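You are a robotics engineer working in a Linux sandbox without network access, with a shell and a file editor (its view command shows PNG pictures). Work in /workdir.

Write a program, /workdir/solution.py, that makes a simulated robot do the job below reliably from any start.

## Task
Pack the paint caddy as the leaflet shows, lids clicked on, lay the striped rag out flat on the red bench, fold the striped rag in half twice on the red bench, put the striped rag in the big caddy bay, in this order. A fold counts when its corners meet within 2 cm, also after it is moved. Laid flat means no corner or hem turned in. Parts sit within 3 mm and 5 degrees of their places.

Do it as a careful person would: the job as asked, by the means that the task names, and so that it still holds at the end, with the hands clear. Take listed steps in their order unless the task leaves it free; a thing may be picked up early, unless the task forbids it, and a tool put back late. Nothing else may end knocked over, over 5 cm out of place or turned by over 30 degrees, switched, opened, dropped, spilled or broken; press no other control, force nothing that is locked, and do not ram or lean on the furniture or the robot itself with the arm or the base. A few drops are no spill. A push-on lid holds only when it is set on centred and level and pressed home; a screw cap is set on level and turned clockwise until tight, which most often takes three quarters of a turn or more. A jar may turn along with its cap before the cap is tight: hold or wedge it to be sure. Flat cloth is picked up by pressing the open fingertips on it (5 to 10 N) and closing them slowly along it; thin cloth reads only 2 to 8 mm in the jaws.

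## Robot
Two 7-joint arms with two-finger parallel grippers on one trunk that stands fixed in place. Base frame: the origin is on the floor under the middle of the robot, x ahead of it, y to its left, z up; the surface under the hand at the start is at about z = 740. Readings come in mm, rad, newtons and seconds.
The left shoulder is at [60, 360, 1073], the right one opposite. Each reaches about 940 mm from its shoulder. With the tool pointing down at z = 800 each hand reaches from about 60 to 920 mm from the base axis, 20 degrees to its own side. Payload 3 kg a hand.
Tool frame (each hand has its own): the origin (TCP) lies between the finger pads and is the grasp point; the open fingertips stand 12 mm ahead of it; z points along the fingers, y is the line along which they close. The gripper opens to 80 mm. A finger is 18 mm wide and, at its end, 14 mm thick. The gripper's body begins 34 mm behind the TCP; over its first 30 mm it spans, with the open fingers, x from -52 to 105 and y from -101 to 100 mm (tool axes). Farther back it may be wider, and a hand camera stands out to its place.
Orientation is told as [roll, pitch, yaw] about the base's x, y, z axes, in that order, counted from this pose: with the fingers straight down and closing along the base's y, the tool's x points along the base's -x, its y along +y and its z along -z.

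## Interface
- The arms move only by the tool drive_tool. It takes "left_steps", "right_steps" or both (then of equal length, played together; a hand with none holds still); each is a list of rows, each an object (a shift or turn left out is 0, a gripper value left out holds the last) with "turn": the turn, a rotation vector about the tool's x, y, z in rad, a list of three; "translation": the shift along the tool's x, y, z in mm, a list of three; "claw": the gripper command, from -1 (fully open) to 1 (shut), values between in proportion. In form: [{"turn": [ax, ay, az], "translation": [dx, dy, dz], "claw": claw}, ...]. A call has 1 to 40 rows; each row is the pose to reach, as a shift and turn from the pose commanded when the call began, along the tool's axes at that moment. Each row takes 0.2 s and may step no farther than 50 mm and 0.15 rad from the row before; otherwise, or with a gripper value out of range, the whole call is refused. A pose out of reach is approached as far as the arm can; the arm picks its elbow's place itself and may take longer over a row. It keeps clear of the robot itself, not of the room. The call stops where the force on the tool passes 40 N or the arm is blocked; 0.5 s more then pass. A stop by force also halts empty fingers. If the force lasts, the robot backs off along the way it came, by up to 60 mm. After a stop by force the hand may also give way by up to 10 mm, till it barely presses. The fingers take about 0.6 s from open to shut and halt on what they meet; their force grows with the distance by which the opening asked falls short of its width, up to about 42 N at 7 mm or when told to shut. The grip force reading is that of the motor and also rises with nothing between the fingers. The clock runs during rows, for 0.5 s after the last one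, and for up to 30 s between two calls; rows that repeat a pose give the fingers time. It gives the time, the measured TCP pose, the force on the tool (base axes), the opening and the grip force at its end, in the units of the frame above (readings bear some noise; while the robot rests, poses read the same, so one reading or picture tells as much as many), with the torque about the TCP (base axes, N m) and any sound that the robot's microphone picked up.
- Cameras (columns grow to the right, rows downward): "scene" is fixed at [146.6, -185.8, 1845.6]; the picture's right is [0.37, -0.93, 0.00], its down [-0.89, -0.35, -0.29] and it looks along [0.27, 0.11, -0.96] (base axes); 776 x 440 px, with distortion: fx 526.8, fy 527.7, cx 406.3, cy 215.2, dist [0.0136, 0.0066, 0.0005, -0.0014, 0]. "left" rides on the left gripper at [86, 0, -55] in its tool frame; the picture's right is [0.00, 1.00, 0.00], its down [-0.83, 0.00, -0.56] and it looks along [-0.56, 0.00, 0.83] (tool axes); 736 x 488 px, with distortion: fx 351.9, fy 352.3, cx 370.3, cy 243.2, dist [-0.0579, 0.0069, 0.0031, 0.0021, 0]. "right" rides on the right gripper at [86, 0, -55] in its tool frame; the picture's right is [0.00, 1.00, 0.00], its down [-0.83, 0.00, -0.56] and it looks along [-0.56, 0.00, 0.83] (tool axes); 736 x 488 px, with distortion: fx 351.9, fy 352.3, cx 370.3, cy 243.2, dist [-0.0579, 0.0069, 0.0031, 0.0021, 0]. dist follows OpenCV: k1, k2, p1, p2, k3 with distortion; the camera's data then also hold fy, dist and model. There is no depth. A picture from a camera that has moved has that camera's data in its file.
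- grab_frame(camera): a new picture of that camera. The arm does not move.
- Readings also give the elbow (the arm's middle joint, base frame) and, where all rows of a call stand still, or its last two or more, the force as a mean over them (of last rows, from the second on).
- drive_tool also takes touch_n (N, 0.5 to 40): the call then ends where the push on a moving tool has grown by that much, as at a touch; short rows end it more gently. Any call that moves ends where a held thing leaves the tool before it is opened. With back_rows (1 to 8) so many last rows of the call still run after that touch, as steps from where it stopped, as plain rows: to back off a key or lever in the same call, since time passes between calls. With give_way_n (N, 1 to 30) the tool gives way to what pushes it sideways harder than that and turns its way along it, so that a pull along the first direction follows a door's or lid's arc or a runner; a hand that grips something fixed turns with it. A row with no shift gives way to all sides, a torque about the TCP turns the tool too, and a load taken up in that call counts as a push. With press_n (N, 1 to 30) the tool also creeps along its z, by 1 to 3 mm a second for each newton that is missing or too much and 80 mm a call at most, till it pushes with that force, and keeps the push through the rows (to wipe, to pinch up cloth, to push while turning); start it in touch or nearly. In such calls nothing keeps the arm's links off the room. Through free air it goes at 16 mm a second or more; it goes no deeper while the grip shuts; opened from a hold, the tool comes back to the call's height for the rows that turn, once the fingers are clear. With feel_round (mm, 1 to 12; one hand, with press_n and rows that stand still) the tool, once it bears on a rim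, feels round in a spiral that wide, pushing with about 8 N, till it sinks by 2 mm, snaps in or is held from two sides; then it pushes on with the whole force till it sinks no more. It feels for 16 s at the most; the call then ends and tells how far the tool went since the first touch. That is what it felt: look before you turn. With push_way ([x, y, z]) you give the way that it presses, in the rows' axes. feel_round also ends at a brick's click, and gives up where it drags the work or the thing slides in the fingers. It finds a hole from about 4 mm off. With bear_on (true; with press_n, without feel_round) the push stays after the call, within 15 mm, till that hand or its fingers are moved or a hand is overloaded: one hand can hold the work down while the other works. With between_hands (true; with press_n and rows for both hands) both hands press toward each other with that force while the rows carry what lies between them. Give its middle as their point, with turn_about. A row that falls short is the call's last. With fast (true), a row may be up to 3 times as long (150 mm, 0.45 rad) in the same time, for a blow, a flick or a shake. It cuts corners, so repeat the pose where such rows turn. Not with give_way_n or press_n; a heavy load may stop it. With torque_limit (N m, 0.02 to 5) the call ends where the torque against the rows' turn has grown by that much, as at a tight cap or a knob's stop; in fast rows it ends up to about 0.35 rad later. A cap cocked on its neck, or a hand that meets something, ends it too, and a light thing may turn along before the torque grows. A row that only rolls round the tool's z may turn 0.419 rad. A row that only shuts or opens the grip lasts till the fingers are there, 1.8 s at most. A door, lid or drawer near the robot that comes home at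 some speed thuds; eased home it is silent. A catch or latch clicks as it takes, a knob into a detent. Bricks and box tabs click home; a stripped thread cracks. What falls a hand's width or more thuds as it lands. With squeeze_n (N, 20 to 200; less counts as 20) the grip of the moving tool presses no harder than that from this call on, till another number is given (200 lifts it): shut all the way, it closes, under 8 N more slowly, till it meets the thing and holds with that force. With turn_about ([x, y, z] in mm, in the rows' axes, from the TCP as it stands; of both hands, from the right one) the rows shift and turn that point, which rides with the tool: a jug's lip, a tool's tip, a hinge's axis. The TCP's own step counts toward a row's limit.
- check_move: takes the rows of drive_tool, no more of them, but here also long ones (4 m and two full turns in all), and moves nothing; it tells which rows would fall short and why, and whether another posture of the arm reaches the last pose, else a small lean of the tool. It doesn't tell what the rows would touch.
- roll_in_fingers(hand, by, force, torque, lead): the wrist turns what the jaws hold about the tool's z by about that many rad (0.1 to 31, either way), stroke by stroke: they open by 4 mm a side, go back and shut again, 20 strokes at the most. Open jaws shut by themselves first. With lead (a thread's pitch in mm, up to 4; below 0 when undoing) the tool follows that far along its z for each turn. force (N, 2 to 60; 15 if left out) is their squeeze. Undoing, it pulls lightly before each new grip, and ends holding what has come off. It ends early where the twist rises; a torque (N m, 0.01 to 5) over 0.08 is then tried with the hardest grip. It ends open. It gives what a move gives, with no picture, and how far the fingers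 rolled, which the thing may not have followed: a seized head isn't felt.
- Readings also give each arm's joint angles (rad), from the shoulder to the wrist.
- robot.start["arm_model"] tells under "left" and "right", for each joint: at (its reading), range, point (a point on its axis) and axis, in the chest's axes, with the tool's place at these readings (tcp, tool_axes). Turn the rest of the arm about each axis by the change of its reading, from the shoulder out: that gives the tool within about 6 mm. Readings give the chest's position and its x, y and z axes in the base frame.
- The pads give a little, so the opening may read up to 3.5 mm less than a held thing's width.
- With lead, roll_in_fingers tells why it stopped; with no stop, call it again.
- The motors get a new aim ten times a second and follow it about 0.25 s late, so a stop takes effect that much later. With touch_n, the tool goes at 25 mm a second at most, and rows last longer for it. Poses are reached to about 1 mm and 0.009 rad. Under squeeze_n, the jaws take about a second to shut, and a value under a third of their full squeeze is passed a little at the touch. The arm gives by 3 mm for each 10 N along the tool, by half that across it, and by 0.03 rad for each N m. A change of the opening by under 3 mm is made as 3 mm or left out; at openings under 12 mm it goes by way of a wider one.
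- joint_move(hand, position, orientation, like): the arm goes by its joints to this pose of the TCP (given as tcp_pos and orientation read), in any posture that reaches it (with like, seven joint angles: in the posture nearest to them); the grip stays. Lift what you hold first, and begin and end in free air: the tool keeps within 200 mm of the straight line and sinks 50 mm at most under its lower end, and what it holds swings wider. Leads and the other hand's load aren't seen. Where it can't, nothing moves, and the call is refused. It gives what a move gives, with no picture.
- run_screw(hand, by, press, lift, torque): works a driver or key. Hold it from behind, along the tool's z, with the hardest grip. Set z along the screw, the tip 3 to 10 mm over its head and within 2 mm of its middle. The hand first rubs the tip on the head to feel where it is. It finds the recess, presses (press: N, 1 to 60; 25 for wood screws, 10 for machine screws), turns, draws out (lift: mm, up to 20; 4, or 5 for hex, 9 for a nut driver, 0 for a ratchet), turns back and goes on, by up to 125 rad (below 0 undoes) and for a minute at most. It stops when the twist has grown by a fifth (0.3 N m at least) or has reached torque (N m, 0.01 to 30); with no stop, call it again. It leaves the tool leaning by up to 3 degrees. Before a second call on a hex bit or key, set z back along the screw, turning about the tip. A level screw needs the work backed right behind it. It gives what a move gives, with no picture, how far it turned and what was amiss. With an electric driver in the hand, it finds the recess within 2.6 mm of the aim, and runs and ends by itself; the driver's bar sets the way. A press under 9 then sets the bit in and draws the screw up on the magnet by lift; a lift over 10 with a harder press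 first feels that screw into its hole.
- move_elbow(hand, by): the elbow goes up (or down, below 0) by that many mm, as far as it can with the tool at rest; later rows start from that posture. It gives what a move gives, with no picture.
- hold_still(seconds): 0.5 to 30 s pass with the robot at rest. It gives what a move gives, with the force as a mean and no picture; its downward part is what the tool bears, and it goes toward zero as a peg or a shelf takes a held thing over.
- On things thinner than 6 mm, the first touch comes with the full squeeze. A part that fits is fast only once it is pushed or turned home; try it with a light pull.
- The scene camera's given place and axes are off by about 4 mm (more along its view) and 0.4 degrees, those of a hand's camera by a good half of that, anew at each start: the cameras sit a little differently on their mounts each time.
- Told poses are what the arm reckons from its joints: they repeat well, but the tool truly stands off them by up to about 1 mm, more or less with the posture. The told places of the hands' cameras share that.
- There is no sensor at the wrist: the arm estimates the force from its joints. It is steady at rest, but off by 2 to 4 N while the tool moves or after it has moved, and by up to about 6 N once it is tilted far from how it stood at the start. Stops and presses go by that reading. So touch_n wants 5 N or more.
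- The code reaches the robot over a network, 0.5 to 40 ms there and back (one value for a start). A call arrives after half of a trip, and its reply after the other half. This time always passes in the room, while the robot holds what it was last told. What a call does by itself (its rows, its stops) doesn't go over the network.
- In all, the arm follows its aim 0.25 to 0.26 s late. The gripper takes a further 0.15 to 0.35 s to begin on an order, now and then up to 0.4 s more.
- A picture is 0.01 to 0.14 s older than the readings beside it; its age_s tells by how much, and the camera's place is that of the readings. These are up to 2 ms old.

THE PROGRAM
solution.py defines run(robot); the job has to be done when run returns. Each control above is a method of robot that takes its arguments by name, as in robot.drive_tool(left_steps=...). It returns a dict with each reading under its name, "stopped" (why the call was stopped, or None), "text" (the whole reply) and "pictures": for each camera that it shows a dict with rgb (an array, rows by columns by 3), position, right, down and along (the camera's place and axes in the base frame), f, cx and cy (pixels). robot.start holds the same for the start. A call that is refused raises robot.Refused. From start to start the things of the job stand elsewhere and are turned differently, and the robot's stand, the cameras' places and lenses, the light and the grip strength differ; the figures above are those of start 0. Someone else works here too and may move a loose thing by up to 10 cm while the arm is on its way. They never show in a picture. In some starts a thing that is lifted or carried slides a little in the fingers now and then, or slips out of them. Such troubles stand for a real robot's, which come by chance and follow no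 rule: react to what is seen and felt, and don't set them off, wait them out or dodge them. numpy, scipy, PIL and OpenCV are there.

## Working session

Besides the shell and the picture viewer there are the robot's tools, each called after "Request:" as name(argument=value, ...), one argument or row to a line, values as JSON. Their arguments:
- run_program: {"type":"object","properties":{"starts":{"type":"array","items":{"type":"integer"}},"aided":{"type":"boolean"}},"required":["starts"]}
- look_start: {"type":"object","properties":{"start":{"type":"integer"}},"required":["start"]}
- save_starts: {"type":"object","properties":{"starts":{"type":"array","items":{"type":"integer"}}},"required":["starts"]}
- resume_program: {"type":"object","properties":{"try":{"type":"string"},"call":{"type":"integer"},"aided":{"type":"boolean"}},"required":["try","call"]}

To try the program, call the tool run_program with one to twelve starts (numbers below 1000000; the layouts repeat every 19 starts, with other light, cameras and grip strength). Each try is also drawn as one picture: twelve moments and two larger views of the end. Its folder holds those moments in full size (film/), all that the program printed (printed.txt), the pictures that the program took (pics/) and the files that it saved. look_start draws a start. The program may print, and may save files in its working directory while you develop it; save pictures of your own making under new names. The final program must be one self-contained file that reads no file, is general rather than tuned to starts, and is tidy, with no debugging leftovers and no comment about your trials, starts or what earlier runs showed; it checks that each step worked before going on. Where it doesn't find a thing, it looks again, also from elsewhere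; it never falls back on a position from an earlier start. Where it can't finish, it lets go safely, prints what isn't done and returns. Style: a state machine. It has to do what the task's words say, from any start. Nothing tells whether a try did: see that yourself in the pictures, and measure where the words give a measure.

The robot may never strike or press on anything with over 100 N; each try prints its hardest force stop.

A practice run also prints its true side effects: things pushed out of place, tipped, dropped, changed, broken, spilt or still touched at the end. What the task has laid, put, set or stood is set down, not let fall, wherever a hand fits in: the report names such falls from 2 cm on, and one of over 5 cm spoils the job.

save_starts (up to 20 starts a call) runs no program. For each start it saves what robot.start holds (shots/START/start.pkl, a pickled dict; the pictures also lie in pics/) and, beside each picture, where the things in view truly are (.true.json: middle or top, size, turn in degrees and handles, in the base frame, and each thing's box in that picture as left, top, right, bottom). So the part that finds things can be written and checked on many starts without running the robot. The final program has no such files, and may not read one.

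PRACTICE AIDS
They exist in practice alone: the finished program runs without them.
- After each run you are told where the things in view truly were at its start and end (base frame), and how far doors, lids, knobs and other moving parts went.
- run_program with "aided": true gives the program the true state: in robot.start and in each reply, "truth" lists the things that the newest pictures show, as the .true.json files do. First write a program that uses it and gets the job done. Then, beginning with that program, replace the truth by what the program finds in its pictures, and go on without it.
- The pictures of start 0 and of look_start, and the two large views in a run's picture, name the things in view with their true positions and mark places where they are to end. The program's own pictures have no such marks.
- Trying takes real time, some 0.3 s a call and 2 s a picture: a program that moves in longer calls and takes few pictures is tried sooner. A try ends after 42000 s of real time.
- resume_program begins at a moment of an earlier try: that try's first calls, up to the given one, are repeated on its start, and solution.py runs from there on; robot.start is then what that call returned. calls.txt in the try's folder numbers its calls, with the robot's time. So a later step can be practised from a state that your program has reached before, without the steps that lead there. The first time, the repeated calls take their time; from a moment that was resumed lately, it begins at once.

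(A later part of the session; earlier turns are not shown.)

```bash
cd /workdir && sed -n 260,500p parts/50_rag.py; cat dev/e6.py dev/v024.py; cat dev/build.sh; cat dev/lib.py
```

```text
    def part_in_bay(self):
        """Look into the big bay; gives the middle of what lies in it of the rag, if anything does."""
        site = self.site
        view = site.find_caddy_from_above()
        try:
            self.outline = rag_in_bay(site, view)
        except Setback:
            return None
        cells = self.outline.grid.xy
        inside = self.outline.mask & (abs(within(site.caddy, cells) - BAY_MIDDLE) < BAY_HALF).all(axis=-1)
        depth = ndimage.distance_transform_edt(inside) * self.outline.grid.cell
        return cells[depth > 0.9 * depth.max()].mean(axis=0) if depth.max() > 20 else None

    # -- laying it flat

    def take_edge(self):
        """Pinch both corners of an edge that lies open, other than the one last held; false if there is none."""
        corners = self.outline.corners()
        gaps, choices = self.outline.gaps(corners), []
        for side, length in enumerate((RAG_LONG, RAG_SHORT) * 2):
            ends = sorted((side - 1, side), key=lambda end: corners[end] @ (0.3, 1))
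            frame, gap = between(*corners[ends]), norm(corners[side] - corners[side - 1])
            way = -math.copysign(1, within(frame, self.outline.middle)[0])
            poses = shifted(pair(gap - 2 * CORNER_GRIP[1]), frame, (-way * CORNER_GRIP[0], 0, PINCH_Z))
            if (abs(gap - length) < 18 and gaps[ends].max() < 16 and norm(frame[:2] - self.held_at) > 80
                    and frame[2] < 0.9 and self.can_pinch(poses)):
                choices.append((gaps[ends].max() - length / 20, way, length, poses))
        if choices:
            _, self.way, self.edge, poses = min(choices, key=lambda choice: choice[0])
            self.approach(poses, 40)
            self.pinch(poses, 40)
        return bool(choices)

    def tip_grip(self, tips, depth):
        """A hand and its pose for pinching the rag this far from one of its tips, and the way that tip points."""
        for hand in HANDS:
            for tip in tips:
                outward = bearing(-self.outline.inward(tip))
                place = at(tip - depth * heading(outward), PINCH_Z)
                for lean, spin in itertools.product((0.0, -0.15, 0.15, -0.3, 0.3), (-2, -1, -3, 2, 1, 3)):
                    poses = {hand: (place, attitude(outward + spin * math.pi / 4, lean))}
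                    if self.can_pinch(poses):
                        return hand, poses, outward
        raise Setback("the rag is out of reach")

    def hang_rag(self):
        """Lift the rag and trail it onto the bench: what hangs lowest, and lies last, is a corner.

        A heap is taken with a wide pinch and a known corner with a narrow one. Where layers cling together,
        so that the rag hangs short, a narrow pinch well inside takes the top one alone.
        """
        site, arms = self.site, self.arms
        self.hangs, self.spreads = self.hangs + 1, 0
        depth, opening = (85, 40) if self.short_hangs % 3 == 2 else (19, 40) if len(self.tips) else (55, 60)
        hand, poses, outward = self.tip_grip([*self.tips, *np.roll(self.outline.tips(), -(self.hangs // 3), axis=0)], depth)
        place, axes = poses[hand]
        site.go(hand, place + 100 * UP, axes, opening=opening)
        self.pinch(poses, opening)
        if hand == "right":
            self.set_aside()
            return State.READ_RAG
        facing = np.clip(wrap(bearing(axes[:, 1]) - outward + 0.8) - 0.8, -2.6, 0.9)
        frame = at(place, bearing(axes[:, 1]) - facing)
        tail = {h: (np.array([-450, 0, PINCH_Z]), attitude(-math.pi / 2 * (h == "left"))) for h in HANDS}
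        lane = self.drape(frame, [1], TRAIL_PATH, (500, 200), np.radians([90, 75, 105, 60, 120]), BENCH_Z + 170,
                          lambda way: [tail])
        outline = self.see("right", placed(lane, (-370, 0)), 380)
        self.tips = outline.points[[within(lane, outline.points)[:, 0].argmin()]]
        if norm(self.tips[0] - lane[:2]) > 375:
            self.short_hangs = 0
            return State.SPAN_RAG
        self.short_hangs += 1
        arms.move(hand, at(arms.aim[hand][0], BENCH_Z + 40))
        self.let_go(JAW)
        return State.HANG_RAG

    def next_corner(self, held):
        """The corner at the other end of an edge that begins in the right hand, and that edge's length."""
        outline = self.outline
        for length, slant in ((RAG_LONG, 0.0), (RAG_SHORT, math.pi / 2)):
            for tip in outline.tips():
                stripes = outline.stripes(tip + 30 * outline.inward(tip), 45)
                if (-100 < norm(tip - held) - length < 10
                        and abs(wrap(bearing(stripes) - bearing(tip - held) - slant, math.pi)) < 0.25
                        and norm(tip - self.held_at) > 100):
                    return tip, length
        raise Setback("the rag's next corner is not to be seen")

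    def span_rag(self):
        """Hold the rag by two opposite corners and lay it down: the other two then point away from the hands."""
        arms, outline, tip = self.arms, self.outline, self.tips[0]
        axis = unit(arms.aim["left"][0][:2] - tip)
        stripes = outline.stripes(tip + 50 * axis, 70)
        way = math.copysign(1, wrap(bearing(stripes) - bearing(axis), math.pi))
        inward = outline.inward(tip)
        poses = {"right": (at(tip + 20 * inward, PINCH_Z), attitude(bearing(inward) + way * 0.7))}
        if not self.can_pinch(poses):
            arms.move("left", at(arms.aim["left"][0], BENCH_Z + 40))
            self.let_go(JAW)
            return State.HANG_RAG
        self.approach(poses, 40)
        self.pinch(poses, 40)
        frame = between(arms.aim["right"][0], arms.aim["left"][0])
        peak = {"left": (np.array([-way * 225, 105, PINCH_Z]), attitude(way * 0.6 - math.pi / 2))}
        lane = self.drape(frame, [way], SPAN_PATH, (250, 500), np.radians([0, 12, -12, 24, -24, -36]), BENCH_Z + 200,
                          lambda _: [peak])
        held, self.held_at = arms.aim["right"][0][:2], arms.aim["left"][0][:2]
        self.let_go(60, keep=["right"])
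        self.see("left", held + 370 * heading(lane[2] + math.pi / 2 + way * 0.5), 330)
        corner, self.edge = self.next_corner(held)
        grip = (way * CORNER_GRIP[0], norm(corner - held) / 2 - CORNER_GRIP[1], PINCH_Z)
        poses = shifted({"left": pair(0)["left"]}, between(held, corner), grip)
        if not self.can_pinch(poses):
            raise Setback("the rag's next corner is out of reach")
        self.approach(poses, 40)
        self.pinch(poses, 40)
        self.way = -way
        return State.SPREAD_RAG

    def spread_rag(self):
        """Held by the two corners of an edge, the rag hangs open and can be laid out."""
        self.spreads += 1
        depth, lengthwise = RAG_LONG + RAG_SHORT - self.edge, self.edge == RAG_SHORT

        def halving(way):
            middle = np.array([way * (20 - depth / 2), 0, 0 if lengthwise else -math.pi / 2])
            return self.closing_in(middle, 250, 0.1) + [shifted(pair(250, 0.1), middle, (0, 0, PINCH_Z))]

        path = [(0.8 * depth + 106, BENCH_Z + depth + 13, 0), (0.8 * depth + 56, BENCH_Z + depth - 17, 0),
                (70, 800, 0), (0, 762, 0)]
        yaws = np.radians([-15, 0, -30, -45, -60] if lengthwise else [6, 0, -6, 14, 22, 30])
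        self.drape(between(self.arms.aim["right"][0], self.arms.aim["left"][0]), [self.way, -self.way], path,
                   (depth + 10, self.edge), yaws, BENCH_Z + 220, halving, self.edge - 2 * CORNER_GRIP[1] - 8)
        self.let_go()
        return State.READ_RAG

    # -- folding it and putting it away

    def fold_once(self):
        """Lift the rag by its short middle line, so that its halves hang together, and lay it down so."""
        frame = between(self.corners[[0, 3]].mean(axis=0), self.corners[[1, 2]].mean(axis=0))
        frame[2] = wrap(frame[2] + 0.35, math.pi) - 0.35
        for gap, lean in ((250, 0.1), (190, 0.25)):
            poses = shifted(pair(gap, lean), frame, (0, 0, PINCH_Z + 1))
            if self.can_pinch(poses):
                break
        else:
            self.tips = self.outline.tips()
            return State.SPREAD_RAG if self.take_edge() else State.HANG_RAG
        self.close_in(frame, gap, lean, 54)
        self.pinch(poses, 54)
        middle = np.array([RAG_LONG / 4 - 20, 0, -math.pi / 2])
        lane = self.drape(frame, [-1], HALVE_PATH, (RAG_LONG / 2 + 10, RAG_SHORT), np.radians([0, -7, 7, -14, 14, -21]),
                          HALVE_PATH[0][1], lambda way: [shifted(pair(140, 0.3), middle, (0, 0, PINCH_Z))])
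        self.folds, self.yaw = 1, lane[2]
        self.let_go_onward(-heading(lane[2]))
        return State.READ_RAG

    def let_go_onward(self, way):
        """Open the fingers and leave in this direction, which lays the pinched ridge flat."""
        self.let_go(40, [at(20 * way, 10), at(32 * way, 40), at(32 * way, 90)])

    def fold_twice(self):
        """Lift the halved rag by its middle line in the same way, and lay it down with its crease toward the bay."""
        frame = between(self.corners[[0, 3]].mean(axis=0), self.corners[[1, 2]].mean(axis=0))
        if QUARTER_HANDS == 2:
            poses = shifted(pair(140, 0.3), frame, (0, 5, PINCH_Z + 3))
            self.close_in(frame, 140, 0.3, QUARTER_OPENING)
        else:
            poses = shifted({"right": pair(0)["right"]}, frame, (0, 10, PINCH_Z + 3))
            self.site.go("right", poses["right"][0] + 90 * UP, poses["right"][1], opening=QUARTER_OPENING)
        self.pinch(poses, QUARTER_OPENING)
        yaws = self.site.caddy[2] - math.pi / 2 + np.radians([0, 5, 10])
        stowing = {"right": (np.array([20, 0, PINCH_Z - 18]), pair(0)["right"][1])}
        lane = self.drape(frame, [1], QUARTER_PATH, (RAG_SHORT / 2 + 10, RAG_LONG / 2 + 10), yaws, QUARTER_PATH[0][1],
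                          lambda way: [stowing])
        self.folds, self.yaw = 2, lane[2] + math.pi / 2
        self.let_go_onward(heading(lane[2]))
        if QUARTER_HANDS == 2:
            self.follow(self.closing_in(lane, 140, 0.3)[::-1])
        return State.READ_RAG

    def stow_rag(self):
        """Draw the folded rag by its crease over the caddy's side, so that its layers never hang free."""
        site, arms = self.site, self.arms
        frame = at(self.corners[:2].mean(axis=0), bearing(self.corners[1] - self.corners[0]))
        site.find_caddy_from_above()
        poses = shifted(alone("right"), frame, (0, STOW_GRIP, PINCH_Z + 3))
        self.approach(poses, STOW_OPENING)
        self.pinch(poses, STOW_OPENING, STOW_ANCHOR * heading(frame[2] + math.pi / 2))
        place, axes = arms.aim["right"]
        start = within(site.caddy, place)[1]
        self.follow([{"right": (at(place, STOW_PATH[0][1]), axes)}]
                    + [shifted(alone("right", roll), site.caddy, (0, y, z)) for y, z, roll in STOW_PATH if y < start - 20],
                    speed=70)
        self.check_hold()
        onward = at(heading(site.caddy[2] - math.pi / 2), 0)
        arms.move("right", arms.aim["right"][0] + 4 * onward - 9 * UP, touch_n=8)
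        self.let_go(26, [3 * onward + 15 * UP, 10 * onward + 50 * UP])
        return State.CHECK_BAY

    def check_bay(self):
        """The rag has to lie within the bay, folded as it was; else it is taken out to be done again."""
        site = self.site
        middle, self.yaw = self.part_in_bay(), site.caddy[2]
        if middle is None:
            raise Setback("the rag is not in the big bay")
        if (self.folds == 2 and self.is_neat()
                and (abs(within(site.caddy, self.outline.points) - BAY_MIDDLE) < BAY_HALF + 6).all()):
            self.done = 4
            return State.DONE
        self.done = self.folds = 0
        spot = BAY_MIDDLE + np.clip(within(site.caddy, middle) - BAY_MIDDLE, (-90, 0), (90, 40))
        poses = shifted(alone("right"), site.caddy, at(spot, CADDY_FLOOR + 22))
        self.approach(poses, 60)
        self.pinch(poses, 60)
        self.arms.move("right", self.arms.aim["right"][0] + 300 * UP, speed=120)
        self.set_aside()
        return State.READ_RAG

    def recover(self):
        """After a setback: put the rag down if it is still held, rise clear and look for it anew."""
        site = self.site
        empty = [hand for hand in site.busy if not self.holds(hand)]
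        site.busy = [hand for hand in site.busy if hand not in empty]
        for hand in empty:
            self.arms.travel({hand: site.way(hand, *PARKING[hand])}, opening=JAW)
        if site.busy and max(self.arms.place(hand)[2] for hand in site.busy) < BENCH_Z + 50:
            self.let_go()
        elif site.busy:
            self.set_aside()
        site.retreat()
        self.spot = None
        return State.READ_RAG

# ---- dev hooks
_TAB = np.array([[531.0, 46.0], [640.0, 79.0], [627.0, 158.0], [654.0, 35.0], [681.0, 46.0], [681.0, 96.0], [631.0, 196.0], [688.0, 162.0], [731.0, 196.0], [631.0, 46.0], [581.0, 96.0], [581.0, 46.0], [616.0, -42.0], [669.0, 177.0], [631.0, 46.0], [731.0, 196.0], [699.0, 20.0], [679.0, 84.0], [632.0, 85.0]])
_ch = Folder.check_hold
def _check_hold(self):
    for h in self.site.busy: self.site.robot.grab_frame(camera=h)
    _ch(self)
Folder.check_hold = _check_hold
def _true(f, tag, frame=None):
    t = f.site.robot.truth.get('striped rag')
    if t:
        c = np.array(t['own_corners'], float)
        if frame is not None: c = within(frame, c)
        d = c[:, None] - c
        print('TRUE', tag, c.round().astype(int).tolist(), 'xy', round(np.linalg.norm(d[..., :2], axis=2).max()), '3d', round(np.linalg.norm(d, axis=2).max()), t['lies_open'], t['top_z'])
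_ne = Folder.is_neat
def _is_neat(self):
    r = _ne(self); o = self.outline
    print('QUAD', self.folds, r, side_lengths(self.corners).round().tolist(), o.gaps(self.corners).round().tolist(), round(o.area / np.prod(FOLDED_SIZES[self.folds]), 3))
    if r or self.folds: _true(self, self.folds)
    return r
Folder.is_neat = _is_neat
_rs = run_states
CAP = 4300
def run_states(robot, steps, state):
    def wrap_(k, f):
        def g():
            print('==', k.name, getattr(f.__self__, 'name', ''), round(_tm.time() - robot.t0))
            if _tm.time() - robot.t0 > CAP and k.name not in ('READ_RAG', 'CHECK_BAY', 'STOW_RAG'): raise RuntimeError('cap')
            return f()
        return g
    if State.READ_RAG in steps: variant(robot)
    else: robot.layout = int(np.linalg.norm(_TAB - robot.truth['striped rag']['centre'][:2], axis=1).argmin()) if 'striped rag' in robot.truth else 0
    return _rs(robot, {k: wrap_(k, f) for k, f in steps.items()}, state)
def variant(robot): pass

def variant(robot):
    global QUARTER_HANDS, QUARTER_OPENING, STOW_GRIP, STOW_OPENING, STOW_ANCHOR, ROLLS
    k = robot.layout
    QUARTER_HANDS = 1 + k % 2
    if k // 2 % 2: STOW_GRIP, STOW_OPENING, STOW_ANCHOR = 24.0, 58.0, 0.0
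    QUARTER_OPENING = (76.0, 58.0)[k // 4 % 2]
    ROLLS = np.roll([0.0, 0.3, 0.55], k % 3)
    print('VARIANT', k, QUARTER_HANDS, QUARTER_OPENING, STOW_ANCHOR, ROLLS, 'squeeze' if k % 5 < 2 else '')
    if k % 5 < 2: robot.drive_tool(left_steps=[{}], right_steps=[{}], squeeze_n=20)
_dr = Folder.drape
def _drape(self, frame, ways, path, *a, **kw):
    if path is not QUARTER_PATH:
        l = _dr(self, frame, ways, path, *a, **kw); print('LANE', (l * (1, 1, 57.3)).round().tolist())
        if path is HALVE_PATH: _true(self, 'half', l)
        return l
    for roll in ROLLS:
        frame = _dr(self, frame, ways, [(t, z, roll * s) for (t, z, _), s in zip(path, (1, 1, 0.3, 0))], *a, **kw)
        _true(self, f'roll {roll}', frame)
    return frame
Folder.drape = _drape
#!/bin/bash
cd /workdir; cat parts/*.py dev/spy.py "$@" dev/tail.py > solution.py; python3 -c "import ast;ast.parse(open('/workdir/solution.py').read())" && wc -l solution.py
import sys,time,collections,functools; sys.path.insert(0,'/workdir/dev')
from rl import *; from mont import mont
for _f in sorted(glob.glob('/workdir/parts/*.py')): exec(compile(open(_f).read(),_f,'exec'))
np.set_printoptions(precision=2,suppress=True,linewidth=200)
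PAL=np.array([(0,0,0),(90,90,150),(0,0,255),(120,170,200),(255,255,255),(0,128,255),(0,255,255),(255,80,0),(0,200,0),(90,90,90)],np.uint8)
@functools.cache
def gains_of(d,c):
    f=sorted(p for p in glob.glob(f'{d}/*_{c}.png') if not os.path.basename(p).startswith('000'))[0]
    return white_balance(cv2.imread(f)[:,:,::-1])
def V(l,m=np.zeros(6)):
    c=l['kw']['camera']; pic=getpic(l)
    v=View(pic,l[c+'_gripper_width'],m[c] if isinstance(m,dict) else m,gains_of(os.path.dirname(l['png']),c)); v.rgb=pic['rgb']; return v
def both(v): return [v.rgb[::-1,::-1,::-1],PAL[v.classes][::-1,::-1]]
class Fake: pass
def fake_site(l):
    r=Fake(); r.start=l; return Workplace(r)
```

```bash
cd /workdir && for s in 26 27 29 30 32; do echo "=== $s"; sed -n '/VARIANT/,$p' runs/026_start$s/printed.txt | grep -E "^==|QUAD|TRUE|VARIANT|Setback|CRASH|LANE" | cut -c1-220; done
```

```text
=== 26
VARIANT 7 2 58.0 0.0 [0.55 0.   0.3 ] 
== READ_RAG  1130
QUAD 0 False [[179.0, 164.0], [249.0, 283.0]] [48.0, 6.0, 12.0, 87.0] 0.259
== HANG_RAG  1170
LANE [568.0, 540.0, 90.0]
== HANG_RAG  1401
Setback in HANG_RAG: the move was stopped (stopped in row 3 (left hand): the held thing left the tool; the commanded pose is now the measured one)
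== RECOVER  1521
== READ_RAG  1533
QUAD 0 False [[188.0, 136.0], [404.0, 366.0]] [13.0, 96.0, 27.0, 23.0] 0.385
== HANG_RAG  1557
Setback in HANG_RAG: the rag is not in the left hand
== RECOVER  1641
== READ_RAG  1663
QUAD 0 False [[196.0, 148.0], [412.0, 361.0]] [19.0, 103.0, 22.0, 34.0] 0.406
== HANG_RAG  1685
Setback in HANG_RAG: the rag is not in the left hand
== RECOVER  1754
== READ_RAG  1769
QUAD 0 False [[196.0, 154.0], [418.0, 360.0]] [18.0, 105.0, 29.0, 34.0] 0.412
== HANG_RAG  1790
Setback in HANG_RAG: the rag is not in the left hand
== RECOVER  1850
== READ_RAG  1864
QUAD 0 False [[191.0, 165.0], [419.0, 360.0]] [18.0, 101.0, 38.0, 36.0] 0.42
== HANG_RAG  1888
LANE [568.0, 540.0, 90.0]
== HANG_RAG  2088
Setback in HANG_RAG: the rag is not in the left hand
== RECOVER  2138
== READ_RAG  2157
QUAD 0 False [[123.0, 177.0], [383.0, 388.0]] [18.0, 24.0, 88.0, 24.0] 0.374
== HANG_RAG  2174
LANE [568.0, 540.0, 90.0]
== HANG_RAG  2395
LANE [568.0, 540.0, 90.0]
== SPAN_RAG  2718
LANE [688.0, 250.0, 0.0]
== SPREAD_RAG  2993
LANE [438.0, 190.0, 0.0]
== READ_RAG  3219
QUAD 0 False [[292.0, 288.0], [441.0, 409.0]] [17.0, 10.0, 15.0, 9.0] 0.96
== SPREAD_RAG  3324
LANE [718.0, 200.0, 0.0]
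== READ_RAG  3444
QUAD 0 True [[295.0, 288.0], [434.0, 435.0]] [7.0, 9.0, 15.0, 7.0] 1.0
TRUE 0 [[455, 421, 741], [729, 399, 753], [739, -8, 741], [462, -7, 756]] xy 514 3d 514 0.97 756.0
== FOLD_ONCE  3457
Setback in FOLD_ONCE: the move was stopped (stopped in row 11 (left hand): the arm was blocked (arm near the other arm); the commanded pose is now the measured one)
== RECOVER  3472
== READ_RAG  3483
QUAD 0 True [[293.0, 290.0], [434.0, 435.0]] [5.0, 7.0, 16.0, 8.0] 1.001
TRUE 0 [[455, 421, 741], [729, 399, 753], [739, -8, 741], [462, -7, 756]] xy 514 3d 514 0.97 756.0
== FOLD_ONCE  3507
LANE [478.0, 230.0, -7.0]
TRUE half [[194, -145, 749], [175, 131, 741], [201, 148, 744], [195, -135, 758]] xy 293 3d 293 0.49 764.0
== READ_RAG  3759
QUAD 1 True [[221.0, 224.0], [299.0, 295.0]] [0.0, 9.0, 5.0, 1.0] 1.016
TRUE 1 [[653, 62, 749], [668, 339, 741], [695, 352, 744], [656, 72, 758]] xy 293 3d 293 0.5 758.0
== FOLD_TWICE  3769
TRUE roll 0.55 [[-2, -10, 745], [-193, 22, 741], [-131, 100, 741], [-107, 105, 741]] xy 194 3d 194 0.3 785.0
TRUE roll 0.0 [[-6, -37, 746], [-181, -14, 741], [-134, 109, 741], [-93, 92, 741]] xy 194 3d 194 0.29 784.0
TRUE roll 0.3 [[0, -71, 741], [-178, -13, 741], [-133, 111, 741], [-91, 91, 741]] xy 225 3d 225 0.31 782.0
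== READ_RAG  4241
QUAD 2 False [[237.0, 275.0], [228.0, 180.0]] [35.0, 5.0, 70.0, 17.0] 1.308
TRUE 2 [[497, 130, 741], [556, 308, 741], [679, 263, 741], [659, 222, 741]] xy 225 3d 225 0.32 781.0
== HANG_RAG  4256
LANE [568.0, 540.0, 90.0]
== HANG_RAG  4530
CRASH Traceback (most recent call last): | File "solution.py", line 2326, in run | try: _run(spy) | File "solution.py", line 2232, in run | state = run_states(robot, folding, state) | File "solution.py", line 2299, in ru
=== 27
VARIANT 8 1 76.0 1.0 [0.3  0.55 0.  ] 
== READ_RAG  948
QUAD 0 False [[163.0, 84.0], [277.0, 248.0]] [13.0, 11.0, 16.0, 12.0] 0.236
== HANG_RAG  989
LANE [606.0, 586.0, 90.0]
== SPAN_RAG  1216
== HANG_RAG  1238
LANE [606.0, 586.0, 90.0]
== SPAN_RAG  1437
== HANG_RAG  1460
LANE [606.0, 586.0, 90.0]
== SPAN_RAG  1709
== HANG_RAG  1733
LANE [606.0, 586.0, 90.0]
== SPAN_RAG  1961
== HANG_RAG  1981
LANE [606.0, 586.0, 90.0]
== SPAN_RAG  2151
LANE [466.0, 256.0, 0.0]
== SPREAD_RAG  2426
LANE [726.0, 216.0, 0.0]
== READ_RAG  2618
QUAD 0 False [[233.0, 278.0], [436.0, 428.0]] [6.0, 4.0, 3.0, 6.0] 0.873
== HANG_RAG  2654
LANE [606.0, 586.0, 90.0]
== SPAN_RAG  2848
LANE [466.0, 256.0, 0.0]
== SPREAD_RAG  3247
LANE [726.0, 216.0, 0.0]
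== READ_RAG  3433
QUAD 0 False [[287.0, 288.0], [435.0, 431.0]] [5.0, 9.0, 5.0, 38.0] 0.97
== HANG_RAG  3448
LANE [606.0, 586.0, 90.0]
== SPAN_RAG  3626
LANE [686.0, 266.0, 0.0]
== SPREAD_RAG  4083
LANE [476.0, 236.0, -6.0]
== READ_RAG  4279
QUAD 0 False [[283.0, 292.0], [433.0, 432.0]] [5.0, 35.0, 9.0, 6.0] 0.974
== HANG_RAG  4295
LANE [606.0, 586.0, 90.0]
== SPAN_RAG  4485
CRASH Traceback (most recent call last): | File "solution.py", line 2326, in run | try: _run(spy) | File "solution.py", line 2232, in run | state = run_states(robot, folding, state) | File "solution.py", line 2299, in ru
=== 29
VARIANT 10 1 76.0 0.0 [0.55 0.   0.3 ] squeeze
== READ_RAG  900
QUAD 0 False [[165.0, 83.0], [287.0, 241.0]] [13.0, 10.0, 21.0, 10.0] 0.235
== HANG_RAG  944
LANE [468.0, 492.0, 90.0]
== HANG_RAG  1188
LANE [468.0, 492.0, 90.0]
== SPAN_RAG  1386
LANE [418.0, 242.0, 0.0]
== SPREAD_RAG  1688
Setback in SPREAD_RAG: the rag is not in the left hand
== RECOVER  1820
== READ_RAG  1872
QUAD 0 False [[162.0, 202.0], [432.0, 372.0]] [63.0, 26.0, 4.0, 106.0] 0.408
== HANG_RAG  1901
LANE [468.0, 492.0, 90.0]
== SPAN_RAG  2082
LANE [418.0, 242.0, 0.0]
== SPREAD_RAG  2324
LANE [748.0, 142.0, -15.0]
== READ_RAG  2457
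QUAD 0 False [[289.0, 225.0], [431.0, 407.0]] [4.0, 7.0, 6.0, 31.0] 0.824
== HANG_RAG  2466
LANE [468.0, 492.0, 90.0]
== HANG_RAG  2760
LANE [468.0, 492.0, 90.0]
== SPAN_RAG  2935
LANE [418.0, 242.0, 0.0]
Setback in SPAN_RAG: the rag's next corner is not to be seen
== RECOVER  3254
== READ_RAG  3298
QUAD 0 False [[159.0, 173.0], [427.0, 431.0]] [6.0, 22.0, 28.0, 8.0] 0.54
== HANG_RAG  3337
LANE [468.0, 492.0, 90.0]
== HANG_RAG  3570
LANE [468.0, 492.0, 90.0]
== SPAN_RAG  3810
LANE [408.0, 262.0, 0.0]
== SPREAD_RAG  4272
LANE [748.0, 142.0, -15.0]
== READ_RAG  4412
QUAD 0 False [[247.0, 200.0], [420.0, 410.0]] [27.0, 3.0, 10.0, 11.0] 0.72
== SPREAD_RAG  4496
CRASH Traceback (most recent call last): | File "solution.py", line 2326, in run | try: _run(spy) | File "solution.py", line 2232, in run | state = run_states(robot, folding, state) | File "solution.py", line 2299, in ru
=== 30
VARIANT 11 2 76.0 0.0 [0.3  0.55 0.  ] squeeze
== READ_RAG  1334
QUAD 0 False [[165.0, 83.0], [286.0, 241.0]] [13.0, 11.0, 20.0, 10.0] 0.234
== HANG_RAG  1381
Setback in HANG_RAG: the move was stopped (stopped in row 13 (left hand): the held thing left the tool; the commanded pose is now the measured one)
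== RECOVER  1476
== READ_RAG  1504
QUAD 0 False [[165.0, 110.0], [273.0, 236.0]] [4.0, 9.0, 7.0, 14.0] 0.259
== HANG_RAG  1531
Setback in HANG_RAG: a hand fell short of its aim
== RECOVER  1660
LANE [382.0, 114.0, 0.0]
== READ_RAG  1763
QUAD 0 False [[172.0, 124.0], [158.0, 200.0]] [68.0, 7.0, 23.0, 19.0] 0.171
== HANG_RAG  1784
LANE [472.0, 444.0, 90.0]
== HANG_RAG  2064
LANE [472.0, 444.0, 90.0]
== HANG_RAG  2264
LANE [472.0, 444.0, 90.0]
== SPAN_RAG  2498
LANE [682.0, 174.0, -12.0]
Setback in SPAN_RAG: the rag's next corner is not to be seen
== RECOVER  2785
== READ_RAG  2806
QUAD 0 False [[126.0, 276.0], [416.0, 428.0]] [32.0, 2.0, 20.0, 12.0] 0.67
== HANG_RAG  2826
LANE [462.0, 444.0, 90.0]
== SPAN_RAG  3006
LANE [672.0, 164.0, -12.0]
== SPREAD_RAG  3482
LANE [392.0, 234.0, -15.0]
== READ_RAG  3626
QUAD 0 False [[305.0, 249.0], [438.0, 401.0]] [34.0, 13.0, 14.0, 0.0] 0.906
== HANG_RAG  3636
LANE [472.0, 444.0, 90.0]
== SPAN_RAG  3930
LANE [432.0, 194.0, 0.0]
== SPREAD_RAG  4318
CRASH Traceback (most recent call last): | File "solution.py", line 2326, in run | try: _run(spy) | File "solution.py", line 2232, in run | state = run_states(robot, folding, state) | File "solution.py", line 2299, in ru
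=== 32
VARIANT 13 2 58.0 1.0 [0.55 0.   0.3 ] 
== READ_RAG  902
QUAD 0 False [[198.0, 145.0], [226.0, 269.0]] [16.0, 81.0, 19.0, 13.0] 0.241
== HANG_RAG  949
Setback in HANG_RAG: the rag is not in the left hand
== RECOVER  1008
== READ_RAG  1029
QUAD 0 False [[211.0, 172.0], [226.0, 263.0]] [18.0, 91.0, 34.0, 13.0] 0.269
== HANG_RAG  1049
Setback in HANG_RAG: the rag is not in the left hand
== RECOVER  1112
== READ_RAG  1128
QUAD 0 False [[218.0, 176.0], [214.0, 273.0]] [20.0, 86.0, 33.0, 15.0] 0.282
== HANG_RAG  1150
LANE [558.0, 596.0, 90.0]
== SPAN_RAG  1387
LANE [698.0, 266.0, -12.0]
Setback in SPAN_RAG: the rag's next corner is not to be seen
== RECOVER  1690
== READ_RAG  1705
QUAD 0 False [[40.0, 103.0], [373.0, 370.0]] [29.0, 53.0, 2.0, 9.0] 0.347
== HANG_RAG  1731
LANE [558.0, 596.0, 90.0]
== SPAN_RAG  1989
LANE [438.0, 266.0, 0.0]
== SPREAD_RAG  2304
LANE [708.0, 116.0, -60.0]
== READ_RAG  2447
QUAD 0 True [[296.0, 295.0], [430.0, 430.0]] [15.0, 5.0, 8.0, 5.0] 1.0
TRUE 0 [[606, 28, 757], [839, 163, 744], [627, 533, 741], [376, 390, 741]] xy 516 3d 516 0.98 757.0
== FOLD_ONCE  2471
LANE [478.0, 246.0, -7.0]
TRUE half [[194, -139, 754], [200, 149, 742], [165, 169, 749], [191, -121, 741]] xy 310 3d 310 0.51 765.0
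== READ_RAG  2780
QUAD 1 False [[218.0, 224.0], [320.0, 304.0]] [2.0, 4.0, 24.0, 16.0] 1.044
TRUE 1 [[654, 84, 754], [695, 369, 742], [662, 395, 748], [653, 103, 741]] xy 311 3d 311 0.52 770.0
== HANG_RAG  2787
LANE [558.0, 596.0, 90.0]
== HANG_RAG  3013
LANE [558.0, 596.0, 90.0]
== SPAN_RAG  3381
LANE [698.0, 276.0, -12.0]
== SPREAD_RAG  3725
LANE [428.0, 226.0, 0.0]
== READ_RAG  3960
QUAD 0 False [[212.0, 281.0], [435.0, 437.0]] [2.0, 10.0, 15.0, 3.0] 0.854
== HANG_RAG  3998
LANE [558.0, 596.0, 90.0]
== SPAN_RAG  4301
CRASH Traceback (most recent call last): | File "solution.py", line 2326, in run | try: _run(spy) | File "solution.py", line 2232, in run | state = run_states(robot, folding, state) | File "solution.py", line 2299, in ru
```

```bash
cd /workdir && for s in 33 42 43 44 47; do echo "=== $s"; sed -n '/VARIANT/,$p' runs/026_start$s/printed.txt | grep -E "^==|QUAD|TRUE|VARIANT|Setback|CRASH|LANE" | cut -c1-220; done
```

```text
=== 33
VARIANT 9 2 76.0 1.0 [0.   0.3  0.55] 
== READ_RAG  1389
Setback in READ_RAG: the left camera's pictures of the caddy disagree
== RECOVER  1416
== READ_RAG  1416
QUAD 0 False [[165.0, 82.0], [280.0, 244.0]] [13.0, 10.0, 20.0, 11.0] 0.234
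== HANG_RAG  1436
LANE [506.0, 448.0, 90.0]
== HANG_RAG  1716
LANE [506.0, 448.0, 90.0]
== SPAN_RAG  1925
LANE [436.0, 208.0, 0.0]
== SPREAD_RAG  2218
LANE [716.0, 178.0, -6.0]
== READ_RAG  2342
QUAD 0 False [[256.0, 285.0], [421.0, 432.0]] [7.0, 2.0, 2.0, 6.0] 0.917
== SPREAD_RAG  2442
LANE [436.0, 198.0, -6.0]
== READ_RAG  2694
QUAD 0 True [[287.0, 292.0], [436.0, 433.0]] [4.0, 5.0, 3.0, 4.0] 0.995
TRUE 0 [[677, -50, 741], [396, -10, 743], [431, 410, 742], [719, 382, 742]] xy 522 3d 522 0.98 752.0
== FOLD_ONCE  2704
LANE [446.0, 148.0, 0.0]
TRUE half [[199, 150, 744], [197, -135, 746], [198, -147, 746], [194, 148, 743]] xy 297 3d 297 0.49 764.0
== READ_RAG  2881
QUAD 1 True [[220.0, 222.0], [301.0, 297.0]] [1.0, 9.0, 5.0, 1.0] 1.016
TRUE 1 [[646, 298, 744], [643, 13, 745], [644, 1, 746], [640, 296, 743]] xy 297 3d 297 0.5 755.0
== FOLD_TWICE  2888
TRUE roll 0.0 [[-100, 117, 741], [-81, 65, 741], [-73, 90, 745], [-128, 86, 745]] xy 55 3d 55 0.22 781.0
TRUE roll 0.3 [[-98, 119, 741], [-103, 72, 745], [-105, 90, 742], [-134, 75, 746]] xy 56 3d 56 0.22 782.0
TRUE roll 0.55 [[-91, 120, 741], [-104, 75, 747], [-105, 91, 745], [-134, 77, 755]] xy 61 3d 62 0.22 782.0
== READ_RAG  3383
QUAD 2 False [[230.0, 219.0], [162.0, 158.0]] [20.0, 8.0, 33.0, 4.0] 1.048
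TRUE 2 [[633, 184, 741], [586, 195, 745], [602, 197, 744], [588, 226, 749]] xy 62 3d 62 0.26 785.0
== HANG_RAG  3391
LANE [506.0, 448.0, 90.0]
Setback in HANG_RAG: a hand fell short of its aim
== RECOVER  3599
LANE [426.0, 118.0, 0.0]
== READ_RAG  3722
QUAD 0 False [[172.0, 145.0], [151.0, 172.0]] [30.0, 19.0, 27.0, 13.0] 0.178
== HANG_RAG  3748
LANE [506.0, 448.0, 90.0]
== HANG_RAG  4215
LANE [506.0, 448.0, 90.0]
== HANG_RAG  4490
CRASH Traceback (most recent call last): | File "solution.py", line 2326, in run | try: _run(spy) | File "solution.py", line 2232, in run | state = run_states(robot, folding, state) | File "solution.py", line 2299, in ru
=== 42
VARIANT 4 1 58.0 1.0 [0.55 0.   0.3 ] 
== READ_RAG  858
Setback in READ_RAG: the left camera's pictures of the caddy disagree
== RECOVER  881
== READ_RAG  881
QUAD 0 False [[165.0, 83.0], [281.0, 248.0]] [14.0, 10.0, 19.0, 11.0] 0.238
== HANG_RAG  898
LANE [568.0, 444.0, 90.0]
== SPAN_RAG  1120
LANE [468.0, 204.0, 0.0]
== SPREAD_RAG  1500
LANE [418.0, 54.0, 0.0]
== READ_RAG  1693
QUAD 0 False [[214.0, 261.0], [400.0, 381.0]] [36.0, 2.0, 10.0, 1.0] 0.718
== HANG_RAG  1703
LANE [568.0, 444.0, 90.0]
== SPAN_RAG  1967
LANE [698.0, 204.0, 0.0]
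== SPREAD_RAG  2354
LANE [418.0, 54.0, 0.0]
== READ_RAG  2531
QUAD 0 False [[296.0, 271.0], [403.0, 432.0]] [5.0, 3.0, 22.0, 14.0] 0.908
== SPREAD_RAG  2685
LANE [438.0, 184.0, 0.0]
== READ_RAG  2808
QUAD 0 False [[292.0, 294.0], [437.0, 431.0]] [1.0, 6.0, 16.0, 4.0] 1.005
== SPREAD_RAG  2886
LANE [418.0, 54.0, 0.0]
== READ_RAG  3050
QUAD 0 False [[296.0, 295.0], [437.0, 432.0]] [5.0, 20.0, 5.0, 7.0] 1.012
== HANG_RAG  3071
LANE [568.0, 444.0, 90.0]
== SPAN_RAG  3339
== HANG_RAG  3347
LANE [568.0, 444.0, 90.0]
== SPAN_RAG  3517
LANE [458.0, 224.0, 0.0]
== SPREAD_RAG  3932
LANE [728.0, 204.0, -6.0]
== READ_RAG  4167
QUAD 0 False [[246.0, 236.0], [440.0, 434.0]] [3.0, 2.0, 3.0, 13.0] 0.835
== SPREAD_RAG  4269
LANE [438.0, 184.0, 0.0]
== READ_RAG  4404
QUAD 0 True [[296.0, 296.0], [441.0, 436.0]] [2.0, 10.0, 6.0, 9.0] 1.026
TRUE 0 [[412, -29, 745], [702, -26, 745], [702, 404, 741], [422, 393, 741]] xy 521 3d 521 0.98 754.0
== FOLD_ONCE  4417
CRASH Traceback (most recent call last): | File "solution.py", line 2326, in run | try: _run(spy) | File "solution.py", line 2232, in run | state = run_states(robot, folding, state) | File "solution.py", line 2299, in ru
=== 43
VARIANT 5 2 58.0 1.0 [0.3  0.55 0.  ] squeeze
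== READ_RAG  858
Setback in READ_RAG: the left camera's pictures of the caddy disagree
== RECOVER  881
== READ_RAG  881
QUAD 0 False [[163.0, 83.0], [280.0, 245.0]] [13.0, 11.0, 20.0, 11.0] 0.234
== HANG_RAG  899
LANE [568.0, 496.0, 90.0]
== SPAN_RAG  1088
LANE [458.0, 186.0, 0.0]
== SPREAD_RAG  1425
LANE [708.0, 116.0, -60.0]
== READ_RAG  1613
QUAD 0 False [[293.0, 292.0], [430.0, 429.0]] [7.0, 26.0, 4.0, 9.0] 0.987
== SPREAD_RAG  1699
LANE [448.0, 146.0, 0.0]
== READ_RAG  1854
QUAD 0 False [[292.0, 287.0], [435.0, 432.0]] [1.0, 28.0, 5.0, 3.0] 0.987
== HANG_RAG  1864
LANE [568.0, 496.0, 90.0]
== SPAN_RAG  2039
LANE [718.0, 216.0, -12.0]
== SPREAD_RAG  2272
Setback in SPREAD_RAG: the move was stopped (stopped in row 13 (left hand): the held thing left the tool; the commanded pose is now the measured one)
== RECOVER  2327
LANE [478.0, 166.0, 0.0]
== READ_RAG  2422
QUAD 0 False [[160.0, 182.0], [219.0, 223.0]] [18.0, 24.0, 21.0, 33.0] 0.245
== HANG_RAG  2448
LANE [568.0, 496.0, 90.0]
== HANG_RAG  2821
LANE [568.0, 496.0, 90.0]
== SPAN_RAG  2976
LANE [708.0, 216.0, 0.0]
== SPREAD_RAG  3366
LANE [448.0, 146.0, 0.0]
== READ_RAG  3492
QUAD 0 False [[270.0, 256.0], [434.0, 433.0]] [2.0, 9.0, 9.0, 3.0] 0.905
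== SPREAD_RAG  3549
LANE [718.0, 176.0, 0.0]
== READ_RAG  3670
QUAD 0 False [[281.0, 285.0], [424.0, 436.0]] [15.0, 2.0, 2.0, 24.0] 0.958
Setback in READ_RAG: the move was stopped (stopped in row 23 (left hand): the arm was blocked (arm near the other arm); the commanded pose is now the measured one)
== RECOVER  3700
== READ_RAG  3720
QUAD 0 False [[280.0, 285.0], [424.0, 436.0]] [15.0, 2.0, 1.0, 24.0] 0.956
== SPREAD_RAG  3877
LANE [408.0, 76.0, 0.0]
== READ_RAG  4207
QUAD 0 False [[296.0, 283.0], [400.0, 393.0]] [21.0, 9.0, 2.0, 6.0] 0.911
== HANG_RAG  4225
LANE [568.0, 496.0, 90.0]
== SPAN_RAG  4405
CRASH Traceback (most recent call last): | File "solution.py", line 2326, in run | try: _run(spy) | File "solution.py", line 2232, in run | state = run_states(robot, folding, state) | File "solution.py", line 2299, in ru
=== 44
VARIANT 6 1 58.0 0.0 [0.   0.3  0.55] squeeze
== READ_RAG  1184
Setback in READ_RAG: the left camera's pictures of the caddy disagree
== RECOVER  1208
== READ_RAG  1208
QUAD 0 False [[164.0, 85.0], [286.0, 242.0]] [12.0, 11.0, 21.0, 11.0] 0.236
== HANG_RAG  1225
LANE [520.0, 596.0, 90.0]
== SPAN_RAG  1451
LANE [410.0, 286.0, 0.0]
== SPREAD_RAG  1817
Setback in SPREAD_RAG: a hand fell short of its aim
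== RECOVER  1849
Setback in RECOVER: a hand fell short of its aim
== RECOVER  1869
Setback in RECOVER: a hand fell short of its aim
== RECOVER  1881
Setback in RECOVER: a hand fell short of its aim
== RECOVER  1895
Setback in RECOVER: a hand fell short of its aim
== RECOVER  1904
Setback in RECOVER: a hand fell short of its aim
== RECOVER  1913
Setback in RECOVER: a hand fell short of its aim
== RECOVER  1922
Setback in RECOVER: a hand fell short of its aim
== RECOVER  1928
Setback in RECOVER: a hand fell short of its aim
== RECOVER  1936
Setback in RECOVER: a hand fell short of its aim
== RECOVER  1943
Setback in RECOVER: a hand fell short of its aim
== RECOVER  1951
Setback in RECOVER: a hand fell short of its aim
== RECOVER  1958
Setback in RECOVER: a hand fell short of its aim
== RECOVER  1965
Setback in RECOVER: a hand fell short of its aim
== RECOVER  1972
Setback in RECOVER: a hand fell short of its aim
== RECOVER  1979
Setback in RECOVER: a hand fell short of its aim
== RECOVER  1986
Setback in RECOVER: a hand fell short of its aim
== RECOVER  1993
Setback in RECOVER: a hand fell short of its aim
== RECOVER  1999
Setback in RECOVER: a hand fell short of its aim
== RECOVER  2005
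Setback in RECOVER: a hand fell short of its aim
== RECOVER  2011
Setback in RECOVER: a hand fell short of its aim
== RECOVER  2016
Setback in RECOVER: a hand fell short of its aim
== RECOVER  2022
Setback in RECOVER: a hand fell short of its aim
Setback while letting go: a hand fell short of its aim
=== 47
VARIANT 9 2 76.0 1.0 [0.   0.3  0.55] 
== READ_RAG  837
QUAD 0 False [[165.0, 82.0], [281.0, 243.0]] [13.0, 10.0, 20.0, 11.0] 0.234
== HANG_RAG  878
LANE [516.0, 450.0, 90.0]
== SPAN_RAG  1090
LANE [686.0, 170.0, -12.0]
Setback in SPAN_RAG: the rag's next corner is not to be seen
== RECOVER  1346
== READ_RAG  1368
QUAD 0 False [[193.0, 121.0], [397.0, 381.0]] [7.0, 1.0, 42.0, 15.0] 0.437
== HANG_RAG  1396
LANE [516.0, 450.0, 90.0]
== HANG_RAG  1705
LANE [516.0, 450.0, 90.0]
== SPAN_RAG  1921
Setback in SPAN_RAG: the rag is not in the right hand
== RECOVER  1981
LANE [426.0, 110.0, 0.0]
== READ_RAG  2054
QUAD 0 False [[195.0, 129.0], [255.0, 222.0]] [14.0, 28.0, 5.0, 22.0] 0.256
== HANG_RAG  2074
LANE [516.0, 450.0, 90.0]
== HANG_RAG  2301
Setback in HANG_RAG: the rag is not in the left hand
== RECOVER  2364
== READ_RAG  2383
QUAD 0 False [[197.0, 215.0], [348.0, 245.0]] [20.0, 5.0, 99.0, 5.0] 0.375
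== HANG_RAG  2404
LANE [516.0, 450.0, 90.0]
== SPAN_RAG  2761
LANE [706.0, 180.0, 0.0]
== SPREAD_RAG  3191
LANE [436.0, 200.0, -6.0]
== READ_RAG  3394
QUAD 0 False [[293.0, 291.0], [422.0, 439.0]] [2.0, 4.0, 6.0, 27.0] 0.987
== SPREAD_RAG  3466
LANE [706.0, 190.0, -6.0]
== READ_RAG  3587
QUAD 0 False [[283.0, 281.0], [434.0, 439.0]] [4.0, 2.0, 3.0, 25.0] 0.97
== SPREAD_RAG  3737
LANE [686.0, 70.0, -60.0]
== READ_RAG  3984
QUAD 0 False [[295.0, 294.0], [435.0, 433.0]] [3.0, 4.0, 3.0, 26.0] 1.007
== HANG_RAG  4000
LANE [516.0, 450.0, 90.0]
== HANG_RAG  4321
CRASH Traceback (most recent call last): | File "solution.py", line 2326, in run | try: _run(spy) | File "solution.py", line 2232, in run | state = run_states(robot, folding, state) | File "solution.py", line 2299, in ru
```

```bash
cd /workdir
cat dev/rl.py dev/mont.py dev/spy.py dev/tail.py; sed -n 14,60p dev/lib.py; ls runs/026_start47 | head; ls runs/026_start47/pics | wc -l
```

```text
import pickle,glob,os,sys,json,cv2,numpy as np
def readlog(d):
    L=[]
    with open(d+'/log.pkl','rb') as f:
        while True:
            try: L.append(pickle.load(f))
            except EOFError: break
    prev={}; known={}
    for l in L[::-1]: known.update({t['name']:t for t in l.get('truth') or []})
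    for l in L:
        l['fresh']=[t['name'] for t in l.get('truth') or []]
        known.update({t['name']:t for t in l.get('truth') or []}); l['truth']=list(known.values())
    for l in L:
        if 'left_tcp_pos' in l: prev={k:v for k,v in l.items() if k.startswith(('left_','right_','time'))}
        else: l.update(prev)
    pics=sorted([p for p in glob.glob(d+'/pics/*.png') if not os.path.basename(p).startswith('000')],key=lambda p:int(os.path.basename(p).split('_')[0]))
    G=[l for l in L if l['call']=='grab_frame']
    for l,p in zip(G,pics[len(pics)-len(G):] if len(pics)>=len(G) else pics): l['png']=p
    return L
def getpic(l):
    c=l['kw']['camera']; d=dict(l['cams'][c]); d['rgb']=np.ascontiguousarray(cv2.imread(l['png'])[:,:,::-1]); return d
def tagged(d):
    tags=[l[4:].strip() for l in open(d+'/printed.txt') if l.startswith('PIC')]
    return list(zip(tags,[l for l in readlog(d) if l['call']=='grab_frame']))
def tr(l,n):
    return next((t for t in l.get('truth') or [] if t['name']==n),None)
def states(d):
    """pictures with the state they were taken in"""
    import re
    st={}; cur=''
    for line in open(d+'/printed.txt'):
        if line.startswith('=='): cur=line[3:].strip()
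        m=re.match(r'\s+#(\d+) ',line)
        if m: st[int(m.group(1))]=cur
    return [(st.get(l['n'],''),l) for l in readlog(d) if l['call']=='grab_frame']
import sys,cv2,numpy as np,os
def mont(files,out,cols=2,scale=1.0,rot=False):
    ims=[]
    for f in files:
        im=cv2.imread(f) if isinstance(f,str) else f
        if rot: im=im[::-1,::-1].copy()
        im=cv2.resize(im,None,fx=scale,fy=scale,interpolation=cv2.INTER_AREA if scale<1 else cv2.INTER_CUBIC)
        if isinstance(f,str): cv2.putText(im,'/'.join(f.split('/')[1:2]+f.split('/')[-1:])[:-4],(4,14),0,0.45,(0,255,255),1)
        ims.append(im)
    h=max(i.shape[0] for i in ims);w=max(i.shape[1] for i in ims)
    ims=[cv2.copyMakeBorder(i,0,h-i.shape[0],0,w-i.shape[1],0) for i in ims]
    while len(ims)%cols: ims.append(ims[0]*0)
    cv2.imwrite(out,np.vstack([np.hstack(ims[k:k+cols]) for k in range(0,len(ims),cols)]))
if __name__=='__main__':
    a=sys.argv[1:]
    mont(a[4:],a[0],int(a[1]),float(a[2]),a[3]=='r')

import pickle as _pk, time as _tm
class Spy:
    def __init__(s, robot):
        s._r = robot; s.start = robot.start; s.Refused = robot.Refused; s.n = 0; s.log = []; s.truth = {}; s.t0=_tm.time()
        s._note(robot.start)
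    def _note(s, r):
        for t in r.get('truth') or []: s.truth[t['name']] = t
    def __getattr__(s, name):
        def call(**kw):
            t = _tm.time()
            try: r = getattr(s._r, name)(**kw)
            except s.Refused as e:
                print('  REFUSED', name, e); raise
            s.n += 1; s._note(r)
            d = {k: v for k, v in r.items() if k != 'pictures'}
            d['call'] = name; d['kw'] = kw; d['n'] = s.n
            d['cams'] = {c: {k: v for k, v in p.items() if k != 'rgb'} for c, p in (r.get('pictures') or {}).items()}
            with open('log.pkl', 'ab') as f: _pk.dump(d, f)
            if name in ('drive_tool', 'joint_move', 'hold_still', 'move_elbow'):
                hs = [h for h in ('left', 'right') if h + '_steps' in kw or kw.get('hand') == h] or ['left', 'right']
                known = ('time', 'left_', 'right_', 'chest', 'left joints', 'right joints')
                extra = [l for l in r['text'].split('\n') if not l.startswith(known)]
                o = {k: v for k, v in kw.items() if not k.endswith('_steps')}
                print(f"  #{s.n} t={r['time']} r={_tm.time()-t:.1f}", *[f"{h[0].upper()}{len(kw.get(h+'_steps',[]))} {r[h+'_tcp_pos']} o{r[h+'_orientation']} F{r[h+'_contact_force']} w{r[h+'_gripper_width']}" for h in hs], o or '', extra or '')
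            elif name == 'grab_frame': print(f"  #{s.n} pic {kw['camera']}")
            else: print(f"  #{s.n} {name} {r['text'][:200]}")
            return r
        return call

_run = run
def run(robot):
    spy = Spy(robot)
    try: _run(spy)
    except Exception:
        import traceback; print('CRASH', ' | '.join(l.strip()[:110] for l in traceback.format_exc().splitlines() if l.strip(' ~^'))[-700:])
    print('real', round(_tm.time() - spy.t0)); print(' ' * 3000)
class Fake: pass
def fake_site(l):
    r=Fake(); r.start=l; return Workplace(r)
calls.txt
film
film.png
log.pkl
pics
printed.txt
solution.py
284
```

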